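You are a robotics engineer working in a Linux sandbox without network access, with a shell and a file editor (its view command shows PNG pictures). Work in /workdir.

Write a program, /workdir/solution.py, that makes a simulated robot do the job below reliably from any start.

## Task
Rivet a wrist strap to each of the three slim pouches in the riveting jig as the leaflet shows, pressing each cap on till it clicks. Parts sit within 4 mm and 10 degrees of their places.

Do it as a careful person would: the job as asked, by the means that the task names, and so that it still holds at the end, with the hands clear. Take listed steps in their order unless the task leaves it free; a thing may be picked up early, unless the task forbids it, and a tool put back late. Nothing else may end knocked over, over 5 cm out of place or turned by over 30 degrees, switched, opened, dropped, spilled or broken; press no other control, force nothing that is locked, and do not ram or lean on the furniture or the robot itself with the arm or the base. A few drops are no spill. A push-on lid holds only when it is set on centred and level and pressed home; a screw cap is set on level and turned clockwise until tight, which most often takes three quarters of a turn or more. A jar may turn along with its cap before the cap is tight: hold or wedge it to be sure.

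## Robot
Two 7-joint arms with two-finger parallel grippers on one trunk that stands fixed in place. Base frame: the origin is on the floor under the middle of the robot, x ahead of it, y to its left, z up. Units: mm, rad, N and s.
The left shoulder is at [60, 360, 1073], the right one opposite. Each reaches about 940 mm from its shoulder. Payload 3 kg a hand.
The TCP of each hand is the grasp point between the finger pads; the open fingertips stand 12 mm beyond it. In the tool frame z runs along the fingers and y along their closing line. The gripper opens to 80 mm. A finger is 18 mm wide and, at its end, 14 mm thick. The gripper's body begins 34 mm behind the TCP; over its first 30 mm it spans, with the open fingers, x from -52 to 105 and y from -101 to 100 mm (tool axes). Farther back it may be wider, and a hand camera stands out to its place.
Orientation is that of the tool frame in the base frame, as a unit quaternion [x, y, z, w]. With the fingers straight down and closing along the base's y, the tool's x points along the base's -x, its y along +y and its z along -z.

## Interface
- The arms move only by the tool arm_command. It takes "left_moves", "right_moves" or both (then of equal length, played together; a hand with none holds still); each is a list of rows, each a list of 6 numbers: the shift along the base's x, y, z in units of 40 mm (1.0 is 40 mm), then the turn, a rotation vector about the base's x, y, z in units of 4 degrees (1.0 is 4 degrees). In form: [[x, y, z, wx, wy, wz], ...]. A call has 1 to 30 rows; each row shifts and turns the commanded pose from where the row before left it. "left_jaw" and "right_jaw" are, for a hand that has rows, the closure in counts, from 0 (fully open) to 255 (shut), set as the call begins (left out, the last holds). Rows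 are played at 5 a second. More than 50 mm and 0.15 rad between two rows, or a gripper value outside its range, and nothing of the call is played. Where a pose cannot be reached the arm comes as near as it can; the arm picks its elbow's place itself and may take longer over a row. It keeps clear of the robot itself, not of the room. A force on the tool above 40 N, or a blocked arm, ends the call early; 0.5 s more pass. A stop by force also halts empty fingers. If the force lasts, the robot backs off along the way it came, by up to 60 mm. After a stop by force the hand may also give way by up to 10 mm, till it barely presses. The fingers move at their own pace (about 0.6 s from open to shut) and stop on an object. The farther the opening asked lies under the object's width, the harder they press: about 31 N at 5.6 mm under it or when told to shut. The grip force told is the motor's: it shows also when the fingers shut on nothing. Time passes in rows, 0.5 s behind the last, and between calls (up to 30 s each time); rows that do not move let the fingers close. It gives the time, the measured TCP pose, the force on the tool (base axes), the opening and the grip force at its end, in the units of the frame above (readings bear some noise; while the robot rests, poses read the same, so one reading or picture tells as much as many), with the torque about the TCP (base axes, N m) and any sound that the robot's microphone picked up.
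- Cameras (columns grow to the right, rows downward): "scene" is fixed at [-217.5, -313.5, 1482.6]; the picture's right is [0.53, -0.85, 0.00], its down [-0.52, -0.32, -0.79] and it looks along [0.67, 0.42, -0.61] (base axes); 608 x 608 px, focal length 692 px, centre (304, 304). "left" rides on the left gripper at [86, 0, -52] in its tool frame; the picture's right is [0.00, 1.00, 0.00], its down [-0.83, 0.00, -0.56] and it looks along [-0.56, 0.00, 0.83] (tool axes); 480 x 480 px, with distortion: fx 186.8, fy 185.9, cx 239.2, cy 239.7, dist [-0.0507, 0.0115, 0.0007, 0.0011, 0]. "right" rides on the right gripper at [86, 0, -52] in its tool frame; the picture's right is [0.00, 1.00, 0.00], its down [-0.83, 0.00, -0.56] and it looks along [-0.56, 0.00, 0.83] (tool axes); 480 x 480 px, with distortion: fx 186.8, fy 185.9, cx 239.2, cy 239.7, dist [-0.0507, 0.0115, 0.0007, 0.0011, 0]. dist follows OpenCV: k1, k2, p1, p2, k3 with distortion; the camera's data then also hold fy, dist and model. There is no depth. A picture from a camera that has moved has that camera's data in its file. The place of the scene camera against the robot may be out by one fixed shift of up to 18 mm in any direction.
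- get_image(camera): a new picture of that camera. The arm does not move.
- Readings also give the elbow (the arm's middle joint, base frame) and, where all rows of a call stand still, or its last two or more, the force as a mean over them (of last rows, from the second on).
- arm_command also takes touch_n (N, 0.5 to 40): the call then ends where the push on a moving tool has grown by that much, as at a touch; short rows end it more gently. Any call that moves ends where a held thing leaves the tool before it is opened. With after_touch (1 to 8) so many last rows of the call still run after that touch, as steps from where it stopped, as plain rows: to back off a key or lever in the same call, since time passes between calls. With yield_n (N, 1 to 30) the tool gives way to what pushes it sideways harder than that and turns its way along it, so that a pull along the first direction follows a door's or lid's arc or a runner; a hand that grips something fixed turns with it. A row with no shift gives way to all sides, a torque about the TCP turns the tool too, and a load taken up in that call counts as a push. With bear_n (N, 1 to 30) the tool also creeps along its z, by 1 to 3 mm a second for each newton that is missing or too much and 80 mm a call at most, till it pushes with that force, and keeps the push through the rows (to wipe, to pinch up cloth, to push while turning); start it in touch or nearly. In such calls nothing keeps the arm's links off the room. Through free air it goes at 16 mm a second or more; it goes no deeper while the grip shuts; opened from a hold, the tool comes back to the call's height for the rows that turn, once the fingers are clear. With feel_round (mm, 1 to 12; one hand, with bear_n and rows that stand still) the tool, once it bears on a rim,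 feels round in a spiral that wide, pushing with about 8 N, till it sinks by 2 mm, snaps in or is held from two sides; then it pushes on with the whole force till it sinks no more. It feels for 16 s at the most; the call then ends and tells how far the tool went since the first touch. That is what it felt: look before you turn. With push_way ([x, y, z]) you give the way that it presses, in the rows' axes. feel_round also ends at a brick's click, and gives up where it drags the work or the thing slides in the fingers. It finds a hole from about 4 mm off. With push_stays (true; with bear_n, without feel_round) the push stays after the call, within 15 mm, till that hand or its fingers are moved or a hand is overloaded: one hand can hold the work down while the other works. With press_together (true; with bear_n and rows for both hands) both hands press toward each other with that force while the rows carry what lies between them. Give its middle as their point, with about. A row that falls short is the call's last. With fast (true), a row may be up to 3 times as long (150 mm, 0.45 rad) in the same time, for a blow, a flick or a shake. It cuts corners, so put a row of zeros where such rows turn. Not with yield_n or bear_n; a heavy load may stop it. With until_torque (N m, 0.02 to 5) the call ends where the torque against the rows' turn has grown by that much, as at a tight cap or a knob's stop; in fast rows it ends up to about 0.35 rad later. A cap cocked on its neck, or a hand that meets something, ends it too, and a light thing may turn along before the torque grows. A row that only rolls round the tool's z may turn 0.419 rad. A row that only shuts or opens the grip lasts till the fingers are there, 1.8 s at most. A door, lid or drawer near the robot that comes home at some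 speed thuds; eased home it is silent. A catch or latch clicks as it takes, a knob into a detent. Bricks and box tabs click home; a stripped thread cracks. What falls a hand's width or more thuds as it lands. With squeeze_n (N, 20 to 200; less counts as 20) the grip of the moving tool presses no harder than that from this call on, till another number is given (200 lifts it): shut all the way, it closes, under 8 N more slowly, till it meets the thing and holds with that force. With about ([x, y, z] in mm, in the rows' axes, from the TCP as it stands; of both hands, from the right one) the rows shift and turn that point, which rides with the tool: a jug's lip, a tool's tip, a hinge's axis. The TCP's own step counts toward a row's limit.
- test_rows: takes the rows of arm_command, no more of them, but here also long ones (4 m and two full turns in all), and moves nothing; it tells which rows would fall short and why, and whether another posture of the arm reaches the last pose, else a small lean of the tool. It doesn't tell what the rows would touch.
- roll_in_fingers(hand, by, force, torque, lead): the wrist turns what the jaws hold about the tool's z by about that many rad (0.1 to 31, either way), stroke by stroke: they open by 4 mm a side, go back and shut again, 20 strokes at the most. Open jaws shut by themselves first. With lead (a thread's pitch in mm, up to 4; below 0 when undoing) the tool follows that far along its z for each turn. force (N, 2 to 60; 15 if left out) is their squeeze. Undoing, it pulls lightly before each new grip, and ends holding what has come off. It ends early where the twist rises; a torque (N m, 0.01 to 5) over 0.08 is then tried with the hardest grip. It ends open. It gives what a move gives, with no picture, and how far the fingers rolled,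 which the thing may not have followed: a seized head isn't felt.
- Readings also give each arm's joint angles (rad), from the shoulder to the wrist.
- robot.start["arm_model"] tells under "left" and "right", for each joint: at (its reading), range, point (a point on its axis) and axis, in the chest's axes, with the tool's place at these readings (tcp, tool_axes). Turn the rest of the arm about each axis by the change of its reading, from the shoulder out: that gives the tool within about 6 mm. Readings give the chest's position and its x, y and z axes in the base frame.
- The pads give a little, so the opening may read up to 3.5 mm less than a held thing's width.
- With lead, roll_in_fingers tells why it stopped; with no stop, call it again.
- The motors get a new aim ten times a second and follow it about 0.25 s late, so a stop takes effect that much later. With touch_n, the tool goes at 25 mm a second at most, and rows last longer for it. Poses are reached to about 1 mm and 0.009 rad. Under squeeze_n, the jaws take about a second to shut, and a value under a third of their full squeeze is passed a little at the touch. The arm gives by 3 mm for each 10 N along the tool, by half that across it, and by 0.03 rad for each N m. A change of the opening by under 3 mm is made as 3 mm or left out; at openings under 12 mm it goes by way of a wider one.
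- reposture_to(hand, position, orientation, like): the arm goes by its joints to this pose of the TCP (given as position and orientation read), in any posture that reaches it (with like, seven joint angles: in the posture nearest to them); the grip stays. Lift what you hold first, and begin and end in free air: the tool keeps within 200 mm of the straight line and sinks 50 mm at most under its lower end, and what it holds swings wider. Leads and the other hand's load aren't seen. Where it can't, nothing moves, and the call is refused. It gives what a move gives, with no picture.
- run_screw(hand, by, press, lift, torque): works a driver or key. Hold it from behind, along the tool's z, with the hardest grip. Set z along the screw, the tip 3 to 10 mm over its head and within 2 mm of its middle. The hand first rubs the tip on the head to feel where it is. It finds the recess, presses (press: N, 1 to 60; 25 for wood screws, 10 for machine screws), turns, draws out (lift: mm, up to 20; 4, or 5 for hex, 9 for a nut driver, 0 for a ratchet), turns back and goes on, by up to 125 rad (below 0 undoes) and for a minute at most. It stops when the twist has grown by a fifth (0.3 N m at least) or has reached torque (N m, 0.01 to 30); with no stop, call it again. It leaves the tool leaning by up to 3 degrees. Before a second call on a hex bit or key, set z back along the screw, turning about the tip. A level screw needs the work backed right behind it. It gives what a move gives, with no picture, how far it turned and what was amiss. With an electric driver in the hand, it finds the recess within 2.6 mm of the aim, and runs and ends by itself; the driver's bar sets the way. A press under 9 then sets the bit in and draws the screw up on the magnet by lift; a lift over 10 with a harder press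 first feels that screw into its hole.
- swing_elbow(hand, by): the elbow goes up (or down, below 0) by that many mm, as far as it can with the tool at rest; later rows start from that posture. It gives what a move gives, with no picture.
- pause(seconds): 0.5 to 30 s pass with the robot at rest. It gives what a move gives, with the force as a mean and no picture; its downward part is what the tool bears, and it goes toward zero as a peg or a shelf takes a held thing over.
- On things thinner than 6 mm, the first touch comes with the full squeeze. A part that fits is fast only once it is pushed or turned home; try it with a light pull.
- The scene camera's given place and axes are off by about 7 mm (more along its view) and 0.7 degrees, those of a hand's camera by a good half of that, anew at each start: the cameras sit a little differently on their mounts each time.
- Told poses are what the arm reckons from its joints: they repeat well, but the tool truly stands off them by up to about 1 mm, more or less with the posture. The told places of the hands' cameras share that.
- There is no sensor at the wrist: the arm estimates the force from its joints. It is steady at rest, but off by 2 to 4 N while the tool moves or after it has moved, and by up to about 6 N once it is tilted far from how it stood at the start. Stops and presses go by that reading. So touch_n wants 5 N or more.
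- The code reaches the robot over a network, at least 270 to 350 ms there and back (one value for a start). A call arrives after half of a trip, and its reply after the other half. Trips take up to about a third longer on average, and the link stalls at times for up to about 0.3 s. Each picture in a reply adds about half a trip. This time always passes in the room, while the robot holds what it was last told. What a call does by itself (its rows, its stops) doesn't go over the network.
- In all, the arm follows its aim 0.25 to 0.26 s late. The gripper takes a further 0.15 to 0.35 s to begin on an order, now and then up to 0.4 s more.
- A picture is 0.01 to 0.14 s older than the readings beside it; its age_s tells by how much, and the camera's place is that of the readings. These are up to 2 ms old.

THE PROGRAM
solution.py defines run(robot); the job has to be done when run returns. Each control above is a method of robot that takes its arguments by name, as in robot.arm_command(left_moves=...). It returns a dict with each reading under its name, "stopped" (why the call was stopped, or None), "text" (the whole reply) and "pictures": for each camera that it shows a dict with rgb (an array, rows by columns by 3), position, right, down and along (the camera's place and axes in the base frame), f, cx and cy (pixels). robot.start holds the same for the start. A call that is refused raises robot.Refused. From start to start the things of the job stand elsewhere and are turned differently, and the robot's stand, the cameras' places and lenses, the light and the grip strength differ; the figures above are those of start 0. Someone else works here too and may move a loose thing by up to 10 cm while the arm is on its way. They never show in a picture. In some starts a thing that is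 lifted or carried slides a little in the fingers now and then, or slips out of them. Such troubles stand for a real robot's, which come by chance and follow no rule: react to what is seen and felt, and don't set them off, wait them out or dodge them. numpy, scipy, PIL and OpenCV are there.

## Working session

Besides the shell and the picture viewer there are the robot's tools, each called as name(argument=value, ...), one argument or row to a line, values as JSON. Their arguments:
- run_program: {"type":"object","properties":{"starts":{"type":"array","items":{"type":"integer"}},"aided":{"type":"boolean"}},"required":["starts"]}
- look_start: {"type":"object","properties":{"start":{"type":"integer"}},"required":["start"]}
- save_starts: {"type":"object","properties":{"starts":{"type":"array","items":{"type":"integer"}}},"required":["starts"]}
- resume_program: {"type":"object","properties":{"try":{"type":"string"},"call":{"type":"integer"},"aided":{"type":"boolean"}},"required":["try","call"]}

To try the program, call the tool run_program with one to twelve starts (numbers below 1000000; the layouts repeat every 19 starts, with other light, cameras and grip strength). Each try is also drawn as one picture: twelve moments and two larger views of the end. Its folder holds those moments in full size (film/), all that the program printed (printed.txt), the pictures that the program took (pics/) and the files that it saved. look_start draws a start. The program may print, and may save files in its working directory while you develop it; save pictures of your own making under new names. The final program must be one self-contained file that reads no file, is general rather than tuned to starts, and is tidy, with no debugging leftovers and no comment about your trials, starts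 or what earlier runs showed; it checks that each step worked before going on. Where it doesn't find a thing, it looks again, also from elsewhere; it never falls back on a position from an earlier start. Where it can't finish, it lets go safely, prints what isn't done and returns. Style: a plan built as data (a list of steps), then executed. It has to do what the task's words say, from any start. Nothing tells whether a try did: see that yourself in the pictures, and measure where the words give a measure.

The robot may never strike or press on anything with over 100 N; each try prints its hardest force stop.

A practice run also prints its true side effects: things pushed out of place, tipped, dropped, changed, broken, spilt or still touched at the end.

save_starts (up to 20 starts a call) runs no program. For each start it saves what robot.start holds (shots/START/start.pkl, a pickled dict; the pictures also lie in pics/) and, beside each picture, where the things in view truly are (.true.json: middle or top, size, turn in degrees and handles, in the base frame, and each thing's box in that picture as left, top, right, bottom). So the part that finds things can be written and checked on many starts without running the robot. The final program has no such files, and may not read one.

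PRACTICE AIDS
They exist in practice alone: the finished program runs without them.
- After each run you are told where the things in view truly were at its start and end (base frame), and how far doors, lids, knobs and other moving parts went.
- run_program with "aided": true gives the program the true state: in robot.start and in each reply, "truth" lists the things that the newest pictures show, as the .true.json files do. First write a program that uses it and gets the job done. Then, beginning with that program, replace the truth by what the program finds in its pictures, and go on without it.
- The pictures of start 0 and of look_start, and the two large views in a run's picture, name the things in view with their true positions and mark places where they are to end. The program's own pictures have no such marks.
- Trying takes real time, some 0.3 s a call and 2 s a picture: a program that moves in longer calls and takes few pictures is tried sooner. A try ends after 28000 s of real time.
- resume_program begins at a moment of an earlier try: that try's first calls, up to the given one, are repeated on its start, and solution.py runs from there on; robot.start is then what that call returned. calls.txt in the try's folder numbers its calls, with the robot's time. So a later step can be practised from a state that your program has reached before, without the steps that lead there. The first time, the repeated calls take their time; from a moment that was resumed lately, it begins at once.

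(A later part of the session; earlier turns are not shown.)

```bash
cd /workdir && cat src/y_plan.py src/f_finding.py; cat dev/rec.py dev/full.py
```

```text
# ---------------------------------------------------------------- the plan

Step = namedtuple('Step', 'key title action arguments needs')
Step.__doc__ = """`key` names the step's result; `needs` is the key of an earlier step."""
STATIONS = {2: 'left', 1: 'middle', 0: 'right'}
TRIES = 6


def fit_step(name, station, title, needs):
    return Step((name, station), title.format(STATIONS[station]), Job.fit_part, (name, station), needs)


PLAN = [
    Step('jig', 'find the jig', Job.find_jig, (), None),
    Step('left camera', 'calibrate the left camera', Job.calibrate_camera, ('left',), 'jig'),
    Step('pouches', 'find the pouches', Job.find_pouches, (), 'left camera'),
    Step('right camera', 'calibrate the right camera', Job.calibrate_camera, ('right',), 'pouches'),
    Step('small parts', 'find the posts, tabs and caps', Job.find_small_parts, (), 'right camera'),
    *[fit_step('post', n, 'set a post into the {} anvil', 'small parts') for n in STATIONS],
    *[fit_step('pouch', n, 'lay a pouch over the {} post', ('post', n)) for n in STATIONS],
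    *[fit_step('tab', n, 'lay a strap tab over the {} post', ('pouch', n)) for n in STATIONS],
    *[step for n in STATIONS for step in (
        fit_step('cap', n, 'set a cap on the {} post', ('tab', n)),
        Step(('rivet', n), f'press the {STATIONS[n]} cap till it clicks', Job.press_cap, (n,), ('cap', n)))],
    Step('clear', 'clear the hands', Job.clear_hands, (), None),
]


def next_step(job, failures):
    """The first step that can be done now. One that has failed three times waits for the others."""
    ready = [step for step in PLAN if step.key not in job.done and failures[step.key] < TRIES and step.needs in (None, *job.done)]
    return min(ready, key=lambda step: failures[step.key] // 3, default=None)


def attempt(job, robot, step):
    """Do a step; tells whether it worked."""
    job.done.pop('clear', None)
    try:
        job.recover()
        job.done[step.key] = step.action(job, *step.arguments)
    except (Trouble, robot.Refused, ValueError, cv2.error) as trouble:
        print(f'{step.title}: {trouble}')
    return step.key in job.done


def run(robot):
    job, failures = Job(robot), Counter()
    while step := next_step(job, failures):
        failures[step.key] += not attempt(job, robot, step)
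    for hand in job.hands:
        hand.let_go()
    undone = [step.title for step in PLAN if step.key not in job.done]
    print('Not done: ' + '; '.join(undone) if undone else 'All three straps are riveted.')


# ---------------------------------------------------------------- finding things

STEEL_TINT = (-0.01, -0.055)


def tints(view):
    """Logarithms of red and blue against green, with the gripper's grey body as neutral."""
    logs = np.log(view.smooth + 4)
    tint = np.dstack([logs[..., 0] - logs[..., 1], logs[..., 2] - logs[..., 1]])
    return tint - np.median(tint[-25:].reshape(-1, 2), axis=0)


def redness(view):
    """How much redder than the green table top each pixel is."""
    red = tints(view)[..., 0]
    return red - np.percentile(red[view.hidden == 0], 15)


def darkness(view, width):
    """Logarithm of how much darker each pixel is than what surrounds things of this many pixels."""
    green = np.log(cv2.GaussianBlur(view.rgb[..., 1], (0, 0), 1.0) + 4)
    return cv2.morphologyEx(green, cv2.MORPH_BLACKHAT, np.ones((width, width), np.uint8))


def lightness(view):
    """Logarithm of each pixel's brightness against the picture's usual one."""
    logs = np.log(view.smooth[..., 1] + 4)
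    return soft(logs - np.median(logs[view.hidden == 0]), -1, 1)


def pouch_colour(view):
    """Dark, and neither as green as the table nor as brown as the jig."""
    return np.min([soft(darkness(view, 121), 0.2, 0.6), soft(redness(view), 0.03, 0.1), soft(tints(view)[..., 1], -0.065, 0.015)], axis=0)


def shine(view):
    """How much each pixel looks like steel: grey without being dark, or a small glint; more so at an edge."""
    grey = soft(np.linalg.norm(tints(view) - STEEL_TINT, axis=-1), 0.12, 0.04)
    logs = np.log(view.smooth + 4)
    glint = logs[..., 1] - np.log(cv2.medianBlur(view.smooth[..., 1].astype(np.uint8), 21) + 4.0)
    edge = np.hypot(cv2.Sobel(logs, -1, 1, 0), cv2.Sobel(logs, -1, 0, 1)).max(-1)
    return np.minimum(np.maximum(grey, soft(glint, 0.1, 0.4)), soft(darkness(view, 41), 0.75, 0.45)) + np.tanh(edge / 0.32)


def gleam(view):
    """How much a white highlight close by stands out."""
    white = cv2.GaussianBlur(view.rgb.min(-1), (0, 0), 1.0)
    around = np.maximum(cv2.medianBlur(white.astype(np.uint8), 21), np.median(white[view.hidden == 0]))
    return soft(cv2.dilate(np.log((white + 4) / (around + 4.0)), np.ones((7, 7), np.uint8)), 0.05, 0.5)


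def soft(values, low, high):
    """From -1 at `low` to 1 at `high`."""
    return np.clip(2 * (values - low) / (high - low) - 1, -1, 1).astype(np.float32)


class Chart:
    """A level grid of cells, onto which pictures are laid as if seen from straight above."""

    def __init__(self, base, xs, ys, z, cell):
        self.cell = cell
        xs, ys = np.arange(*xs, cell), np.arange(*ys, cell)
        self.points = apply(base, np.stack([*np.meshgrid(xs, ys, indexing='ij'), np.full((len(xs), len(ys)), z)], -1))
        self.yaw = yaw_of(base)

    def lay(self, view, image, jig=None):
        """The image's value at each cell, and how finely the picture shows the cell (0: not at all)."""
        seen = apply(inverse(view.camera), self.points)
        uv = view.pixels(seen)
        shown = view.shows(uv) & (np.hypot(seen[..., 0], seen[..., 1]) < 2 * seen[..., 2])
        if jig is not None:
            shown &= ~behind_leaflet(view.camera[:3, 3], self.points, jig)
        reach = np.linalg.norm(seen, axis=-1)
        return sample(image, uv), shown * (view.camera[2, 3] - self.points[..., 2]) * (200 / reach) ** 3 / 200

    def merge(self, views, feature, jig=None, doubt=1e-3, unseen=0):
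        laid = [self.lay(view, feature(view), jig) for view in views] + [(np.full(self.points.shape[:2], unseen), doubt)]
        return (sum(value * weight for value, weight in laid) / sum(weight for _, weight in laid)).astype(np.float32)

    def kernel(self, patches, yaw):
        """Patches are (low corner, high corner, value); later ones cover earlier ones."""
        half = int(max(np.hypot(*np.abs([low, high]).max(0)) for low, high, _ in patches) / self.cell) + 1
        steps = np.arange(-half, half + 1) * self.cell
        local = np.stack(np.meshgrid(steps, steps, indexing='ij'), -1) @ turn(0, 0, yaw)[:2, :2]
        kernel = np.zeros(local.shape[:2], np.float32)
        for low, high, value in patches:
            kernel[((local >= low) & (local <= high)).all(-1)] = value
        for sign in (1, -1):
            kernel[kernel * sign > 0] /= 2 * max(abs(kernel[kernel * sign > 0].sum()), 1)
        return kernel

    def match(self, values, patches, yaws):
        """For each cell the best agreement (up to 1) with a pattern centred there, and its yaw."""
        stack = np.stack([cv2.filter2D(values, -1, self.kernel(patches, yaw), borderType=cv2.BORDER_CONSTANT) for yaw in yaws])
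        return stack.max(0), np.asarray(yaws)[stack.argmax(0)]

    def peaks(self, score, least, spacing, yaws=None):
        """The best places in falling order."""
        score, found = score.copy(), []
        while score.max() > least and len(found) < 12:
            cell = np.unravel_index(score.argmax(), score.shape)
            place = self.points[cell]
            found.append(Found(level(*place, self.yaw + (0 if yaws is None else yaws[cell])), float(score[cell])))
            score[np.linalg.norm(self.points - place, axis=-1) < spacing] = -np.inf
        return found


def behind_leaflet(eye, points, jig):
    local = inverse(jig @ LEAFLET)
    eye, points = apply(local, eye), apply(local, points)
    share = eye[0] / np.minimum(eye[0] - points[..., 0], -1e-6)
    crossing = eye[1] + share * (points[..., 1] - eye[1])
    return (points[..., 0] > -5) & (np.minimum(np.abs(crossing), np.abs(points[..., 1]) - 3) < LEAFLET_HALF + 5)


def spot_jig(view):
    chart = Chart(np.eye(4), (150, 1000), (-550, 850), TABLE_ABOUT + PLATE[2], 3.0)
    x, y, _ = PLATE
    patches = [((-x - 25, -y - 15), (x - 10, y + 15), -1), ((-x, -y), (x, y), 1)]
    score, yaws = chart.match(chart.merge([view], lambda v: soft(redness(v), 0.05, 0.17)), patches, span(-15, 15, 3))
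    return [Found(found.frame @ level(0, 0, -PLATE[2]), found.support) for found in chart.peaks(score, 0.55, 200, yaws)]


def locate_board(views, jig):
    """The frame of the board that holds the tabs and caps, or None."""
    chart = Chart(jig, (-300, 300), (-650, -100), BOARD[2], 2.5)
    x, y, _ = BOARD
    patches = [((-x - 12, -y - 12), (x + 12, y + 12), -1), ((-x, -y), (x, y), 1)]
    patches += [((TAB_X - 12, row - 9), (TAB_X + 9, row + 9), -1) for row in BOARD_ROWS]
    values = chart.merge(views, lambda v: soft(redness(v), 0.12, 0.24), jig)
    score, yaws = chart.match(values, patches, span(-60, 60, 3))
    for top, _ in chart.peaks(score, 0.5, 200, yaws):
        return locate(views, board_shape, top @ level(0, 0, -BOARD[2]), (3, 3, FIXED, FIXED, FIXED, 2), 0, (5, 4, 3, 2, 1.5)).frame
    return None


def spot_bars(views, room, height, half_width, gap=0):
    """Frames under the middles of dark things as long as a pouch; which end has the flap is left open."""
    chart = Chart(room.jig, *TABLE_TOP, height, 2.5)
    half = np.array([(POUCH_HIGH[0] - POUCH_LOW[0]) / 2 - gap, half_width])
    patches = [(-half - gap - 10, half + gap + 10, -1), (-half - gap, half + gap, 0), (-half, half, 1)]
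    score, yaws = chart.match(chart.merge(views, pouch_colour, room.jig, unseen=-0.5), patches, span(-90, 86, 4))
    return [Found(found.frame @ level(0, 0, -height), found.support) for found in chart.peaks(score, 0.45, 45, yaws)]


def new_to(room, views):
    """The views with the known pouches and the tabs left out."""
    known = [piece for part in room.parts if part.kind in ('pouch', 'tab') for piece in part.solid]
    return [view.without(known) for view in views]


def spot_pouches(views, room):
    """Those that lie beside a known pouch show best without it, those that lie on it only with it."""
    spots = [spot_bars(these, room, 16, (POUCH_HIGH[1] - POUCH_LOW[1]) / 2) for these in (new_to(room, views), views)]
    return ranked(spots[0] + [b for b in spots[1] if all(apart(a.frame[:3, 3], b.frame[:3, 3]) > 10 for a in spots[0])])


def spot_standing(views, room):
    """Pouches that stand on a long edge."""
    return spot_bars(new_to(room, views), room, 35, 8, 14)


def tabs_near(view, views, base, reach):
    """Tabs whose bright stud on its dark band shows in one picture within reach of a frame; all the pictures give their height."""
    def rear_shape(eye):
        outline = lying_tab_shape(eye)
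        return outline[outline[:, 0] < -12]

    chart = Chart(base, (-reach - 50, reach + 50), (-reach - 50, reach + 50), 0, 1.5)
    patches = [((x - half, -2.6), (x + half, 2.6), sign) for x, half, sign in ((0, 2.6, 1), (-9.5, 3.5, -1), (9.5, 3.5, -1), (42.5, 3.5, -1))]
    score, yaws = chart.match(chart.merge([view], lightness), patches, span(0, 350, 10))
    score[np.linalg.norm(chart.points - base[:3, 3], axis=-1) > reach] = 0
    for stud, _ in chart.peaks(score, 0.25, 14, yaws)[:3]:
        ray = stud[:3, 3] - view.camera[:3, 3]
        near_views = best_views(views, stud[:3, 3], 3) or [view]
        for pitch in (0, 14, -14):
            guesses = (stud @ level(0, 0, 0, yaw + end) @ frame(axes=turn(0, pitch, 0)) @ level(-TAB_STUD, 0, -5.3)
                       for yaw in span(-15, 15, 3) for end in (0, 180))
            guess = ranked(best_shift(near_views, rear_shape, guess, span(-18, 30, 2)[:, None] * ray / ray[2]) for guess in guesses)[0]
            found = locate(near_views, lying_tab_shape, guess.frame, (1.5, 1.5, 3, 8, 8, 3), 0, (4, 3, 2, 1.5, 1.5))
            yield Found(found.frame, found.support - 0.03 * (pitch != 0))


def spot_tabs(views, room):
    """Frames at the studs of tabs that are not known yet."""
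    known = [piece for part in room.parts if part.kind != 'pouch' for piece in part.solid[:2]]
    spots = []
    for found in ranked(found for view in views for found in tabs_near(view.without(known), views, level(*view.camera[:2, 3], room.table + 20), 180)):
        stud = level(*apply(found.frame, (TAB_STUD, 0, 0)))
        if found.support > 0.25 and all(apart(stud[:3, 3], spot.frame[:3, 3]) > 12 for spot in spots):
            spots.append(Found(stud, found.support))
    return spots


def spot_steel(views, room, feature=shine):
    """Places where something small and steely lies that is not a known thing."""
    chart = Chart(room.jig, (-215, 225), TABLE_TOP[1], 0.0, 1.5)
    chart.points[..., 2] = room.floor(chart.points) + 4
    views = [view.without(room.fixtures()) for view in views]
    values = chart.merge(views, feature, room.jig, 0.02, -1)
    middle = chart.match(values, [((-4.6, -4.6), (4.6, 4.6), 1)], [0])[0]
    around = np.sort([chart.match(values, [((8.5, -4), (14, 4), 1)], [yaw])[0] for yaw in span(0, 330, 30)], axis=0)
    return [Found(found.frame @ level(0, 0, -4), found.support) for found in chart.peaks(middle - around[-3:].mean(0), 0.2, 14)]


def spot_posts(views, room):
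    """Also in the anvils, where one may have fallen."""
    anvils = [room.anvil(station) for station in range(len(ANVIL_YS))]
    filled = [anvil for anvil in anvils if {cup_is_empty(view, anvil) for view in best_views(views, anvil[:3, 3], 3)} == {False}]
    return [Found(anvil @ level(0, 0, CUP_FLOOR - ANVIL_TOP), 1.0) for anvil in filled] + spot_steel(views, room)


def spot_caps(views, room):
    return spot_steel(views, room, lambda view: 0.5 * shine(view) + 1.5 * gleam(view))


# Standing, leaning and lying: the lean, the azimuths to try, the fit's spread, and how much less to trust it.
POST_POSTURES = ((0, [0], FLAT, 0),
                 (40, span(0, 340, 20), (1.5, 1.5, 1.5, 10, 10, FIXED), 0.08),
                 (109, span(0, 345, 15), (0.5, 1.5, 1.5, 10, FIXED, FIXED), 0))


def resting_post(place, lean, azimuth):
    """Frame of a post with its middle over a place on the floor and its stem leaning toward an azimuth."""
    axes = turn(0, 0, azimuth) @ turn(0, lean, 0)
    lowest = apply(frame(axes=axes), [(6, 0, 0), (6, 0, POST_HEAD), (2, 0, POST_LENGTH)])[:, 2].min()
    return frame(place - axes[:, 2] * (4, 4, 0) - (0, 0, lowest), axes)


def best_views(views, place, count):
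    """The views that show a place from nearest by."""
    ring = place + 9 * circle((0, 0, 0.5), 1, ANY, 6)[:, :3]
    clear = [view for view in views if view.shows(view.project(ring)).all() and apply(inverse(view.camera), place)[2] > 20]
    return sorted(clear, key=lambda view: np.linalg.norm(view.camera[:3, 3] - place))[:count]


def settle_post(views, guess):
    """How a post near this place on the floor stands, leans or lies."""
    shifts = grid(span(-4, 4, 1), span(-4, 4, 1), [0])
    results = []
    for lean, azimuths, spread, doubt in POST_POSTURES:
        for posed, score in ranked(best_shift(views, post_shape, resting_post(guess[:3, 3], lean, azimuth), shifts) for azimuth in azimuths)[:3]:
            found = locate(views, post_shape, posed, spread, 0, (2, 1.5, 1.5))
            if not lean or lean_of(found.frame) > 25:
                results.append((score + found.support + (0 if lean else 0.1), Found(found.frame, found.support - doubt)))
    return max(results, key=lambda entry: entry[0])[1]


def shading(view, place, inner, outer):
    """The brightness on some circles round a place, as a share of that on others."""
    def brightness(radii):
        points = np.vstack([circle((0, 0, 0), radius, ANY, 16)[:, :3] for radius in radii])
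        return np.median(sample(view.smooth, view.project(apply(place, points))[None]))
    return brightness(inner) / max(brightness(outer), 1)


def cup_is_empty(view, anvil):
    """An empty cup is darker than the anvil's top round it; a post's head is not."""
    return shading(view, anvil, (3.2, 4.0, 4.8), (7.5, 8.8)) < 0.83


def settle_pouch(views, guess):
    """How a pouch lies whose middle is near this frame: on its back or its face, flat or aslant.
    Its height and lean take two pictures."""
    def settle(start, reach):
        shifts = grid(span(-reach, reach, 1.5), span(-reach, reach, 1.5), span(-12, 2.75 * reach, 3) if free else [0])
        start = best_shift(views, pouch_shape, start, shifts).frame
        whole = locate(views, pouch_shape, start, (3, 3, 3, 3, 4, 4) if free else FLAT_TURNING, 0, (5, 4, 3, 2, 1.5, 1.5))
        flap = locate(views, flap_shape, whole.frame, (0.5, 0.5, FIXED, FIXED, FIXED, 0.5), 0, (1.5,))
        return Found(flap.frame, flap.support - 0.04 * (lean_of(flap.frame) > 12))

    free, centre, results = len(views) > 1, np.array([*POUCH_MIDDLE, POUCH_HIGH[2] / 2]), []
    for rolls in ((0, 180), (20, -20), (160, -160))[:3 if free else 1]:
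        results += [settle(guess @ level(0, 0, centre[2], yaw) @ frame(axes=turn(roll, 0, 0)) @ frame(-centre), 12)
                    for roll in rolls for yaw in (0, 180)]
        if ranked(results)[0].support < 0.7:
            results.append(settle(ranked(results)[0].frame, 6))
        if ranked(results)[0].support >= 0.7:
            break
    return ranked(results)[0]


def settle_tab(views, guess):
    """How a tab lies whose stud is near this frame."""
    return ranked([Found(guess, 0.0), *(found for view in views for found in tabs_near(view, views, guess @ level(0, 0, 5), 20))])[0]


def is_bright(views, place):
    """Whether there is a white highlight at a place."""
    def whiteness(view):
        disc = apply(inverse(view.camera), place) + np.vstack([circle((0, 0, 0), radius, ANY, 16)[:, :3] for radius in (1, 2, 3, 4)])
        return np.percentile(sample(view.smooth, view.pixels(disc)[None]).min(-1), 90) / np.median(view.smooth[view.hidden == 0, 1])
    return np.median([whiteness(view) for view in views]) > 1.13


def settle_cap(views, guess):
    """How a cap near this place on the floor lies: on its dome if its dark hole shows from above,
    else upright, unless it fits clearly better on its side."""
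    free = len(views) > 1
    shifts = grid(span(-6, 6, 1), span(-6, 6, 1), span(-10, 12, 2) if free else [0])
    upright, upturned = (locate(views, shape, best_shift(views, shape, start, shifts).frame, (1.5, 1.5, 1.5, lean, lean, FIXED) if free else FLAT)
                         for shape, start, lean in ((dome_shape, guess, 3), (underside_shape, guess @ frame((0, 0, CAP_TOP), turn(180, 0, 0)), 5)))
    if upturned.support > 0.58 and min(shading(view, upturned.frame, (0.6, 1.2), (3.6, 4.4, 5.2)) for view in views) < 0.7:
        return upturned
    results, shifts = [upright], grid(span(-3, 3, 1), span(-3, 3, 1), span(-3, 3, 1.5))
    guesses = (frame(apply(upright.frame, (0, 0, 4)), turn(0, 0, azimuth) @ turn(0, 95, 0)) @ level(0, 0, -3.3) for azimuth in span(0, 340, 20))
    for posed, _ in ranked(best_shift(views, toppled_cap_shape, guess, shifts) for guess in guesses)[:3 * free]:
        found = locate(views, toppled_cap_shape, posed, (1.5, 1.5, 1.5, 15, 15, FIXED), 0, (2, 2, 1.5, 1.5))
        results.append(Found(found.frame, found.support - 0.05))
    return ranked(Found(place, support * is_bright(views, apply(place, (0, 0, 3.5)))) for place, support in results)[0]


# ======== development only
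import pickle, time, traceback
np.set_printoptions(precision=2, suppress=True, linewidth=220)
LOG, FITS, ROOMS = [], [], []
import builtins
NOTES = open('notes.txt', 'w')
def say(*a): builtins.print(*a); builtins.print(*a, file=NOTES, flush=True)
def note(*a): builtins.print(*a, file=NOTES, flush=True)
class Abort(Exception): pass
LIMIT = 950
class Recorder:
    def __init__(self, robot):
        self._r = robot; self.start = robot.start; self.Refused = robot.Refused
        self.truth = robot.start.get('truth'); LOG.append(('start', {}, dict(robot.start))); self.verbose = True
    def __getattr__(self, name):
        def call(**kw):
            if len(LOG) > LIMIT: raise Abort('too many calls')
            rep = getattr(self._r, name)(**kw)
            LOG.append((name, kw, dict(rep)))
            if rep.get('truth'): self.truth = rep['truth']
            if name == 'get_image':
                for p in rep['pictures'].values(): p['index'] = len(LOG) - 1
            elif name != 'test_rows' and (self.verbose or rep.get('stopped')):
                h = kw.get('hand') or ('right' if 'right_moves' in kw else 'left')
                extra = {k: v for k, v in rep.items() if not k.startswith(('left', 'right', 'chest')) and k not in ('time_s', 'text', 'pictures', 'stopped', 'truth')}
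                opts = {k: v for k, v in kw.items() if 'moves' not in k}
                note(f'  #{len(LOG)-1} t={rep["time_s"]} {h[0]}', rep[h + '_position'], 'F', rep[h + '_force'], 'w', rep[h + '_gripper_width'], opts or '', (rep['stopped'] or '')[:150], {k[:25]: str(v)[:200] for k, v in extra.items() if not k.startswith('stop')} or '')
            return rep
        return call
    def things(self, word):
        return [t for t in self.truth if word in t['name'] and 'size' in t]
_View_init = View.__init__
def _init(self, picture, mount, opening):
    _View_init(self, picture, mount, opening); self.index = picture.get('index', 0)
View.__init__ = _init
_locate = locate
def locate(views, shape, guess, spread, *a, **k):
    f = _locate(views, shape, guess, spread, *a, **k)
    FITS.append(dict(views=[(v.index, v.mount, v.opening) for v in views], shape=shape.__name__, outline=shape(apply(inverse(f.frame), views[0].camera[:3, 3])), tools=[v.tool for v in views], guess=guess, spread=spread, a=a, k=k, frame=f.frame, support=f.support))
    note(f'  fit{len(FITS)-1} {shape.__name__} pics {[v.index for v in views]} at', f.frame[:3, 3], f'yaw {yaw_of(f.frame):.1f} lean {lean_of(f.frame):.1f} moved', f.frame[:3, 3] - guess[:3, 3], f'support {f.support:.2f}')
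    return f
def dev_run(robot, body):
    rec = Recorder(robot)
    try:
        body(rec)
    except Exception:
        say(traceback.format_exc())
    finally:
        pickle.dump(dict(log=LOG, fits=FITS, rooms=ROOMS), open('log.pkl', 'wb'))
JOB = []
def snapshot(job): return dict(call=len(LOG), jig=job.room.jig, board=job.room.board, parts=[(p.kind, p.frame, p.state) for p in job.room.parts], hands=[(h.pose, h.mount, h.offset, h.bias) for h in job.hands])
_run = run
_attempt = attempt
def attempt(job, robot, step):
    note('==', step.title, f'(call {len(LOG)})')
    JOB[:] = [job]
    if job.room: ROOMS.append(snapshot(job))
    return _attempt(job, robot, step)
_last = [None]
def print(*a):
    (note if a == _last[0] else say)(f'[{len(LOG)}]', *[str(x)[:230] for x in a]); _last[0] = a
def body(r):
    t0 = time.time()
    try:
        _run(r)
    finally:
        say('calls', len(LOG), 'pictures', sum(e[0] == 'get_image' for e in LOG), 'sim', LOG[-1][2].get('time_s'), 'real', round(time.time() - t0))
def run(robot): dev_run(robot, body)
```

```bash
cd /workdir && cat src/a_geometry.py src/d_hand.py src/e_room.py
```

```text
"""Rivet a wrist strap to each of three pouches in the riveting jig.

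The leaflet's order is kept: posts into the anvils, pouches over the posts,
strap tabs over the posts, caps pressed on. Every part is found and measured
by fitting its outline to the hand cameras' pictures. Lengths are in mm and
angles in degrees.
"""
import copy
import itertools
import math
from collections import Counter, namedtuple

import cv2
import numpy as np
from scipy.spatial.transform import Rotation


# ---------------------------------------------------------------- geometry

def frame(position=(0, 0, 0), axes=None):
    result = np.eye(4)
    result[:3, 3] = position
    if axes is not None:
        result[:3, :3] = axes
    return result


def turn(*vector):
    """Rotation matrix of a rotation vector."""
    return cv2.Rodrigues(np.radians(np.array(vector, float)))[0]


def level(x, y, z, yaw=0.0):
    return frame((x, y, z), turn(0, 0, yaw))


def nudge(six):
    """Frame of a small shift and rotation vector."""
    return frame(six[:3], turn(*six[3:6]))


def inverse(f):
    return frame(-f[:3, :3].T @ f[:3, 3], f[:3, :3].T)


def apply(f, points):
    return np.asarray(points, float) @ f[:3, :3].T + f[:3, 3]


def unit(v):
    return v / np.maximum(np.linalg.norm(v, axis=-1, keepdims=True), 1e-9)


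def wrap(angle):
    return (angle + 180.0) % 360.0 - 180.0


def heading(v):
    return math.degrees(math.atan2(v[1], v[0]))


def yaw_of(f):
    return heading(f[:3, 0])


def lean_of(f):
    """Angle of the frame's z axis from the vertical."""
    return math.degrees(math.acos(np.clip(f[2, 2], -1, 1)))


def apart(a, b):
    """Horizontal distance."""
    return math.hypot(a[0] - b[0], a[1] - b[1])


def span(low, high, step):
    return np.linspace(low, high, int(round((high - low) / step)) + 1)


def corners(low, high):
    return np.array(list(itertools.product(*zip(low, high))), float)


FINGERS_DOWN = np.diag([-1.0, 1.0, -1.0])


def tool_frame(pose):
    """Frame of a pose (x, y, z, yaw, tilt). At yaw 0 the camera is on the
    robot's side of the hand; a positive tilt raises the camera."""
    return frame(pose[:3], turn(0, 0, pose[3]) @ FINGERS_DOWN @ turn(0, pose[4], 0))




# ---------------------------------------------------------------- the hands

class Trouble(Exception):
    """A step did not go as planned and has to be tried anew."""


OPEN = 80.0
STILL = np.zeros(6)
EASY_POSTURE = [-0.64, -0.6, 0.0, 2.8, 0.0, 0.9, -0.64]


class Hand:
    """One arm with its gripper and camera. Poses are (x, y, z, yaw, tilt). `offset` makes the two
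    arms agree on places; `held` is the frame, in the tool's, of the `part` in the fingers."""

    def __init__(self, robot, name):
        self.robot, self.name = robot, name
        self.side = 1 if name == 'left' else -1
        self.shoulder = np.array([60.0, 360.0 * self.side, 1073.0])
        self.mount = NOMINAL_MOUNT
        self.offset, self.bias = np.zeros(3), np.zeros(3)
        self.part, self.grip, self.held = None, None, None
        self.reply, self.clicks = robot.start, 0
        self.angles = np.zeros(2)
        self.adopt_orientation()
        self.setback = self.told_setback(robot.start['pictures'][name])

    def told_setback(self, picture):
        """By how much the told camera is off its drawn place along its view, beyond the arm's own error."""
        along = apply(inverse(self.tool @ NOMINAL_MOUNT), picture['position'])[2]
        return along if abs(along) > 1.5 else 0.0

    def reading(self, what):
        return np.array(self.reply[f'{self.name}_{what}'], float)

    @property
    def tool(self):
        return frame(self.reading('position') + self.bias, Rotation.from_quat(self.reading('orientation')).as_matrix())

    @property
    def pose(self):
        return np.r_[self.tool[:3, 3], self.angles]

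    @property
    def opening(self):
        return float(self.reading('gripper_width'))

    @property
    def load(self):
        return placed(self.held, SOLIDS[self.part.kind]) if self.part else []

    @property
    def dropped(self):
        return self.part is not None and self.opening < max(self.grip.width - 4, self.grip.width / 2)

    @property
    def twisted(self):
        """Whether the upper arm has rolled so far that its joints may run into their ends."""
        return abs(self.reading('joint angles')[2]) > 1.3

    def short_of(self, pose):
        return np.linalg.norm(self.pose[:3] - pose[:3])

    def untwist(self):
        here = {what: self.reading(what).tolist() for what in ('position', 'orientation')}
        self.reply = self.robot.reposture_to(hand=self.name, like=EASY_POSTURE, **here)
        self.adopt_orientation()

    def adopt_orientation(self):
        """Take the measured orientation for the commanded one, as the robot does after a stop."""
        self.aim = self.tool[:3, :3]
        yaw = heading(self.aim[:, 1]) - 90
        upright = turn(0, 0, -yaw) @ self.aim
        self.angles = np.array([self.angles[0] + wrap(yaw - self.angles[0]), -math.degrees(math.asin(upright[0, 2]))])

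    def send(self, rows, opening=None, **options):
        options[f'{self.name}_moves'] = [[float(v) for v in row] for row in rows]
        if opening is not None:
            options[f'{self.name}_jaw'] = int(round(np.clip(255 * (1 - opening / OPEN), 0, 255)))
        self.reply = self.robot.arm_command(**options)
        self.clicks += 'snap' in str(self.reply.get('heard'))
        return self.reply['stopped']

    def move(self, *poses, step=45.0, opening=None, **options):
        """Go through the poses in straight lines. Gives the reason if the robot stopped early."""
        here, axes, plan = self.pose, self.aim, []
        for pose in poses:
            change = np.array(pose, float) - here
            count = max(1, math.ceil(np.linalg.norm(change[:3]) / step), math.ceil(np.linalg.norm(change[3:]) / 7.5))
            for k in range(1, count + 1):
                between = here + change * k / count
                spin = Rotation.from_matrix(tool_frame(between)[:3, :3] @ axes.T).as_rotvec(degrees=True)
                spin = unit(spin) * min(np.linalg.norm(spin), 8.4)
                axes = turn(*spin) @ axes
                plan.append((np.r_[change[:3] / count / 40, spin / 4], between[3:], axes))
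            here = here + change
        for first in range(0, len(plan), 30):
            chunk = plan[first:first + 30]
            stopped = self.send([row for row, _, _ in chunk], opening, **options)
            self.angles, self.aim = chunk[-1][1:]
            if Rotation.from_matrix(self.aim.T @ self.tool[:3, :3]).magnitude() > 0.03:
                self.adopt_orientation()
            if self.part and stopped and 'left the tool' in stopped:
                self.send([STILL] * 3)
            if self.dropped:
                raise Trouble(f'the {self.part.kind} slipped out of the fingers')
            if stopped:
                return stopped
        return None

    def go(self, *poses, **options):
        """A move through free air."""
        stopped = self.move(*poses, **options)
        if not stopped and self.short_of(poses[-1]) > 3:
            stopped = self.send([STILL] * 3)
        if not stopped and 3 < self.short_of(poses[-1]) < 15:
            stopped = self.move(poses[-1], **options)
        if stopped or self.short_of(poses[-1]) > 4:
            raise Trouble(f'the {self.name} arm did not arrive ({stopped or "out of reach"})')

    def set_jaws(self, opening, rows=3):
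        self.send([STILL] * rows, opening)

    def take(self, part, grip, centre):
        """Note that the fingers hold a part; in shutting they have drawn its centre between them."""
        self.part, self.held, part.state = part, inverse(self.tool) @ part.frame, 'held'
        self.grip = grip._replace(width=self.opening)
        self.held[1, 3] -= apply(self.held, centre)[1]

    def give_up(self):
        """Note that the part is no longer held, and give it."""
        part, self.part = self.part, None
        part.frame, part.state, part.spent = self.tool @ self.held, 'loose', []
        return part

    def let_go(self):
        """As a last resort, lower what is still held till it rests, and leave it there."""
        if self.part:
            self.give_up()
            above = self.pose
            self.move(np.r_[above[:2], TABLE_ABOUT, above[3:]], step=4, touch_n=6)
            self.set_jaws(self.grip.opening)
            self.move(raised(above, 20), step=8, touch_n=10)

    def look(self):
        picture = self.robot.get_image(camera=self.name)['pictures'][self.name]
        view = View(picture, self.mount, self.opening)
        view.tool[:3, 3] += self.offset - self.setback * np.array(picture['along'])
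        self.bias = view.tool[:3, 3] - self.reading('position')
        return view


def raised(pose, by):
    return np.array(pose, float) + (0, 0, by, 0, 0)


def pose_at(place, point, yaw, tilt=0.0):
    """The pose that brings a point of the tool's frame to a place."""
    return np.r_[place - apply(tool_frame((0, 0, 0, yaw, tilt)), point), yaw, tilt]


def camera_pose(place, yaw, tilt=0.0):
    return pose_at(place, NOMINAL_MOUNT[:3, 3], yaw, tilt)


def calibrate(hand, views, jig):
    """Fit the camera's mount and the jig's place together. The fingers tie the camera to the
    tool; the jig, seen from several sides, gives the camera's true direction."""
    first = np.median([locate_fingers(view).x for view in views], axis=0)
    for view in views:
        view.mount = NOMINAL_MOUNT @ nudge(first)
    shifts = grid(span(-18, 18, 1), span(-18, 18, 1), [0])
    jig = ranked(best_shift(views, jig_shape, jig @ level(0, 0, 0, yaw), shifts) for yaw in span(-3, 3, 1))[0].frame
    sights = [Sight(view, jig_shape, lambda x, view=view: inverse(view.tool @ NOMINAL_MOUNT @ nudge(x)) @ jig @ level(*x[6:]))
              for view in views]
    sights += [Sight(view, lambda eye, view=view: finger_outline(view.opening),
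                     lambda x: inverse(NOMINAL_MOUNT @ nudge(x)), False) for view in views]
    result = fit(sights, (*first, 0, 0, 0, 0), (3, 3, 3, 1, 1, 1, 8, 8, 4, 3), (6, 4, 3, 2, 1.5, 1.5))
    hand.mount = NOMINAL_MOUNT @ nudge(result.x)
    return Found(jig @ level(*result.x[6:]), min(result.support))


# ---------------------------------------------------------------- keeping clear
# A solid is a list of boxes; a box is the frame at its middle and its half sizes.

def box(low, high, base=np.eye(4)):
    low, high = np.array(low, float), np.array(high, float)
    return base @ frame((low + high) / 2), np.abs(high - low) / 2


def placed(base, solid):
    return [(base @ middle, half) for middle, half in solid]


def bottom(solid):
    return min(middle[2, 3] - np.abs(middle[2, :3]) @ half for middle, half in solid)


def round_box(radius, low, high):
    """An upright cylinder, as the four boxes that make up an octagon."""
    return [box((-radius, -0.415 * radius, low), (radius, 0.415 * radius, high), level(0, 0, 0, yaw)) for yaw in (0, 45, 90, 135)]


LEAFLET = frame((112, 0, 0), turn(0, 21.3, 0))
LEAFLET_HALF = 210.0
TALL_THINGS = [
    box((-1, -LEAFLET_HALF, 0), (4, LEAFLET_HALF, 320), LEAFLET),
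    box((0, -120, 0), (130, 120, 320), LEAFLET),
    box((233, -2000, -500), (900, 2000, 2000)),
    box((187, -2000, -500), (900, -485, 2000)),
]
TABLE = [box((TABLE_TOP[0][0], TABLE_TOP[1][0], -50), (TABLE_TOP[0][1], TABLE_TOP[1][1], 0))]
JIG_SOLID = [box((-PLATE[0], -PLATE[1], 0), PLATE), box((112, -LEAFLET_HALF, 0), (233, LEAFLET_HALF, 4))] + [
    part for y in ANVIL_YS for part in (
        box((ANVIL_X - 10, y - 10, 0), (ANVIL_X + 10, y + 10, ANVIL_TOP)), box((-101, y - 12, 0), (-82, y + 12, 28)),
        box((75, y - 25, 0), (81, y - 19, 28)), box((75, y + 42, 0), (81, y + 48, 28)))]
BOARD_SOLID = [box((-BOARD[0], -BOARD[1], 0), BOARD)] + [
    part for y in BOARD_ROWS for part in (
        box((CAP_X - 4, y - 4, 0), (CAP_X + 4, y + 4, CAP_Z + 3)), box((-96, y - 8, 0), (TAB_X - 3, y + 8, TAB_Z)),
        box((-6, y - 9, 0), (12, y + 9, BOARD[2] + 2)))]
SOLIDS = {
    'post': [box((-6, -6, 0), (6, 6, POST_HEAD)), box((-2, -2, 0), (2, 2, POST_LENGTH))],
    'pouch': [box((x, POUCH_LOW[1], POUCH_HIGH[2] - top), (end, POUCH_HIGH[1], top))
              for x, end, top in ((25, POUCH_HIGH[0], POUCH_HIGH[2]), (POUCH_LOW[0], 14, FLAP_TOP), (14, 25, 17))],
    'tab': [box((-14, -11, 0), (11, 11, TAB_THICK)), box((-55, -9, 0), (-14, 9, 5)), box((-100, -10, -14), (-55, 10, 5)),
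            box((-125, -18, -21), (-100, 18, -10)), box((-164, -18, -21), (-125, 18, -20))],
    'cap': [box((-6.6, -6.6, 0), (6.6, 6.6, 7))],
}
FLAT_BOXES = {'post': 0, 'pouch': 3, 'tab': 1, 'cap': 0}
HAND_SOLID = [
    box((-20, -103, -107), (20, 103, -34)), box((-32, -32, -112), (32, 32, -88)),
    box((-52, -17, -81), (-20, 17, -44)),
    box((77, -13, -83), (112, 13, -48)), box((20, -6, -101), (80, 6, -70)),
    box((-31, -93, -153), (31, -30, -110)), box((-7, 30, -128), (7, 104, -106)),
] + round_box(45, -300, -110)
SIDESTEPS = ((0, 0), (15, 0), (35, 0), (0, 25), (0, 50), (5, 75), (0, 100))
FINGER_STEPS = ((9, 0, 14.3, -6, FINGERTIP), (10.5, 7, 21, -18, -6), (10.5, 10, 30, -36, -18))
WRIST_BACK, WRIST_OFFSET, WRIST_HALF = 207.0, 88.0, (58.0, 135.0, 58.0)


def finger_solid(opening):
    return [box((-x, side * (opening / 2 + inner), top), (x, side * (opening / 2 + outer), tip))
            for x, inner, outer, top, tip in FINGER_STEPS for side in (1, -1)]


def hand_solid(opening):
    return HAND_SOLID + finger_solid(opening)


def wrist_frame(hand, tool):
    """Where the forearm ends; y runs along the axis of the joint there."""
    flange = apply(tool, (0, 0, -WRIST_BACK))
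    axis = unit(np.cross(tool[:3, 2], (hand.shoulder - flange) * (1, 1, 0)))
    inward = np.cross(axis, tool[:3, 2])
    return frame(flange + WRIST_OFFSET * inward, np.c_[inward, axis, tool[:3, 2]])


def is_flipping(pose):
    """Whether the fingers are nearly level, as for tipping a pouch over."""
    return pose[4] < -50


def reach_margin(hand, pose):
    """How much the elbow and the wrist have to spare in this pose; below zero it is out of reach.
    Nearly level fingers cannot point away from the shoulder."""
    arm = wrist_frame(hand, tool_frame(pose))[:3, 3] - hand.shoulder
    length, twist = np.linalg.norm(arm), (pose[3] - heading(arm)) * hand.side
    sideways = 3 * (abs(twist) - 55) if is_flipping(pose) else math.inf
    return min(length - 215, 695 - length, 3 * (twist + 200), 3 * (110 - twist), sideways)


def separation(frames, halves, solid):
    """For each of a stack of solids a lower bound on its distance from another solid."""
    others, sizes = np.array([middle for middle, _ in solid]), np.array([half for _, half in solid])
    axes = frames[:, :, None, :3, :3].swapaxes(-1, -2)
    cosines = axes @ others[:, :3, :3]
    offset = (axes @ (others[:, :3, 3] - frames[:, :, None, :3, 3])[..., None])[..., 0]
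    a, b, spread = halves[:, None, :, None], sizes[:, None, :], np.abs(cosines)
    faces = np.maximum(np.abs(offset) - a[..., 0] - (spread * b).sum(-1),
                       np.abs((offset[..., None] * cosines).sum(-2)) - sizes - (spread * a).sum(-2))
    one, two = [1, 2, 0], [2, 0, 1]
    edges = (np.abs(offset[..., two, None] * cosines[..., one, :] - offset[..., one, None] * cosines[..., two, :])
             - a[..., one, :] * spread[..., two, :] - a[..., two, :] * spread[..., one, :]
             - b[..., one] * spread[..., two] - b[..., two] * spread[..., one]) / np.sqrt(np.maximum(1 - spread ** 2, 1e-4))
    return np.maximum(faces.max(-1), np.where(spread < 0.999, edges, -np.inf).max((-1, -2))).min((1, 2))


def near(solid, point, distance):
    """The boxes of a solid that come within a horizontal distance of a point."""
    return [(middle, half) for middle, half in solid if apart(middle[:3, 3], point) - np.linalg.norm(half) < distance]


def distinct(way):
    return way[:1] + [b for a, b in zip(way, way[1:]) if np.linalg.norm(b - a) > 0.01]


class Part:
    """A loose thing as last seen. `state` is 'loose', 'held' or 'fitted'; `spent` lists the poses in which
    taking it or setting it down failed. A part that cannot be taken is `doubted`: it may be something else."""

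    def __init__(self, kind, place):
        self.kind, self.frame, self.state = kind, place, 'loose'
        self.spent, self.doubted = [], False

    @property
    def position(self):
        return self.frame[:3, 3]

    @property
    def solid(self):
        return placed(self.frame, SOLIDS[self.kind])


class Room:
    """What stands in the hands' way."""

    def __init__(self, jig):
        self.jig, self.board, self.parts = jig, None, []

    @property
    def table(self):
        return self.jig[2, 3]

    def anvil(self, station):
        return self.jig @ level(ANVIL_X, ANVIL_YS[station], ANVIL_TOP)

    def on_board(self, part):
        return self.board is not None and (np.abs(apply(inverse(self.board), part.position)[:2]) < BOARD[:2]).all()

    def solids(self, but=None):
        """What lies on the table, each with the number of its first boxes that a part can rest on."""
        solids = [(placed(self.jig, JIG_SOLID), 1)] + ([(placed(self.board, BOARD_SOLID), 1)] if self.board is not None else [])
        return solids + [(part.solid, FLAT_BOXES[part.kind]) for part in self.parts if part is not but and part.state != 'held']

    def things(self, but=None):
        return [piece for solid, _ in self.solids(but) for piece in solid]

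    def fixtures(self):
        """The small things that rise from the floor."""
        return [piece for solid, flat in self.solids() for piece in solid[flat:]]

    def floor(self, points, but=None):
        """Height of the table or of the flat thing on it under each point."""
        height = np.full(np.shape(points)[:-1], self.table)
        for middle, half in (piece for solid, flat in self.solids(but) for piece in solid[:flat]):
            over = (np.abs(apply(inverse(middle), points)[..., :2]) < half[:2]).all(-1)
            height = np.where(over, np.maximum(height, middle[2, 3] + half[2]), height)
        return height

    def floors_near(self, place):
        """A place, and beside it one on each other floor that is close by."""
        disc = place[:3, 3] + np.vstack([circle((0, 0, 0), radius, ANY, 24)[:, :3] for radius in (4, 8)])
        heights = self.floor(disc)
        return [place] + [level(*disc[heights == z, :2].mean(0), z) for z in np.unique(heights) if abs(z - place[2, 3]) > 3]

    def gaps(self, hand, poses, opening, load=(), but=None, only_tall=False):
        """For each pose the distance from the tall things, and from the table and what lies on it."""
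        solid = hand_solid(opening) + list(load)
        tools = np.array([tool_frame(pose) for pose in poses])
        frames = tools[:, None] @ np.array([middle for middle, _ in solid])
        frames = np.concatenate([frames, [[wrist_frame(hand, tool)] for tool in tools]], 1)
        halves = np.array([half for _, half in solid] + [WRIST_HALF])
        tall = separation(frames, halves, placed(self.jig, TALL_THINGS))
        if only_tall:
            return tall
        bottoms = frames[..., 2, 3] - (np.abs(frames[..., 2, :3]) * halves).sum(-1) - self.table
        low = bottoms.min(1) - LOW_THINGS_TOP
        close = low < 10
        if close.any():
            deep = bottoms.min(0) < LOW_THINGS_TOP + 10
            places = frames[close][:, deep, :3, 3].reshape(-1, 3)
            centre = places.mean(0)
            radius = max(apart(centre, place) for place in places) + np.linalg.norm(halves[deep], axis=1).max() + 10
            low[close] = separation(frames[close][:, deep], halves[deep], placed(self.jig, TABLE) + near(self.things(but), centre, radius))
        return tall, np.minimum(low, 10)

    def passes(self, hand, way, opening, load, but, needs):
        """Whether the hand keeps the needed gaps all along a way."""
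        for a, b in zip(way, way[1:]):
            count = 2 + int(max(np.linalg.norm((b - a)[:3]) / 10, np.abs(b - a)[3:].max() / 4))
            poses = np.linspace(a, b, count)
            tall, low = self.gaps(hand, poses, opening, load, but)
            if tall.min() < needs[0] or low.min() < needs[1] or min(reach_margin(hand, pose) for pose in poses) < needs[2]:
                return False
        return True

    def needs(self, hand, poses, opening, load, but):
        """The gaps to keep near these poses: the usual ones, or less where they leave no more."""
        tall, low = self.gaps(hand, poses, opening, load, but)
        return min(20, tall.min() - 1.5), min(3.5, low.min() - 0.5), min(-10, *(reach_margin(hand, pose) - 5 for pose in poses))

    def way_out(self, hand, pose, opening, load=(), but=None):
        """Poses that lead from a pose up to the height for crossing, from where the hand can draw back."""
        tall, low, reach = self.needs(hand, [pose], opening, load, but)
        outward = math.copysign(1, pose[1] - self.jig[1, 3])
        rise = self.table + LOW_THINGS_TOP + 6 - bottom(placed(tool_frame(pose), hand_solid(opening) + list(load)))
        rise = rise if rise > 2 else 0.0
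        for squeeze, (back, aside), first in itertools.product((0, 3.5), SIDESTEPS, (rise, min(rise, 13))):
            beside = pose + (-back, aside * outward, 0, 0, 0)
            way = [pose, raised(pose, first), raised(beside, first), raised(beside, rise)]
            drawn = np.r_[min(beside[0], self.jig[0, 3] + 20), way[-1][1:]]
            if self.passes(hand, [way[-1], drawn], opening, load, but, (tall - squeeze, low, -math.inf)) \
                    and self.passes(hand, way, opening, load, but, (tall - squeeze, low, reach)):
                return distinct(way)
        return None

    def allows(self, hand, pose, opening, load=(), but=None, tall=20, low=2.5):
        """Whether the hand can get to a pose with these gaps; the one below it may be 3 mm less."""
        if reach_margin(hand, pose) < 15:
            return False
        gaps = self.gaps(hand, [pose, raised(pose, 3)], opening, load, but)
        return gaps[0].min() >= tall and gaps[1][1] >= low and self.way_out(hand, pose, opening, load, but) is not None

    def route(self, hand, goal, opening, load=(), but=None):
        """Poses that lead from where the hand is to the goal, over the things and round the leaflet."""
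        out, back = self.way_out(hand, hand.pose, opening, load, but), self.way_out(hand, goal, opening, load, but)
        if out and back:
            needs = self.needs(hand, [out[0], out[-1], back[0], back[-1]], opening, load, but)
            if apart(out[0], goal) < 40 and self.passes(hand, [out[0], goal], opening, load, but, needs):
                return [goal]
            for lift, limit in itertools.product((0, 20, 60), (math.inf, 60, 20, -20, -60, -110)):
                ends = [np.r_[min(pose[0], self.jig[0, 3] + limit), raised(pose, lift)[1:]] for pose in (out[-1], back[-1])]
                for bend in ([], [np.r_[self.jig[0, 3] - 20, np.mean(ends, 0)[1:]]]):
                    way = [out[-1], ends[0], *bend, ends[1], back[-1]]
                    if self.passes(hand, way, opening, load, but, needs):
                        return distinct(out + way[1:-1] + back[::-1])[1:] or [goal]
        raise Trouble(f'no clear way for the {hand.name} arm')
```

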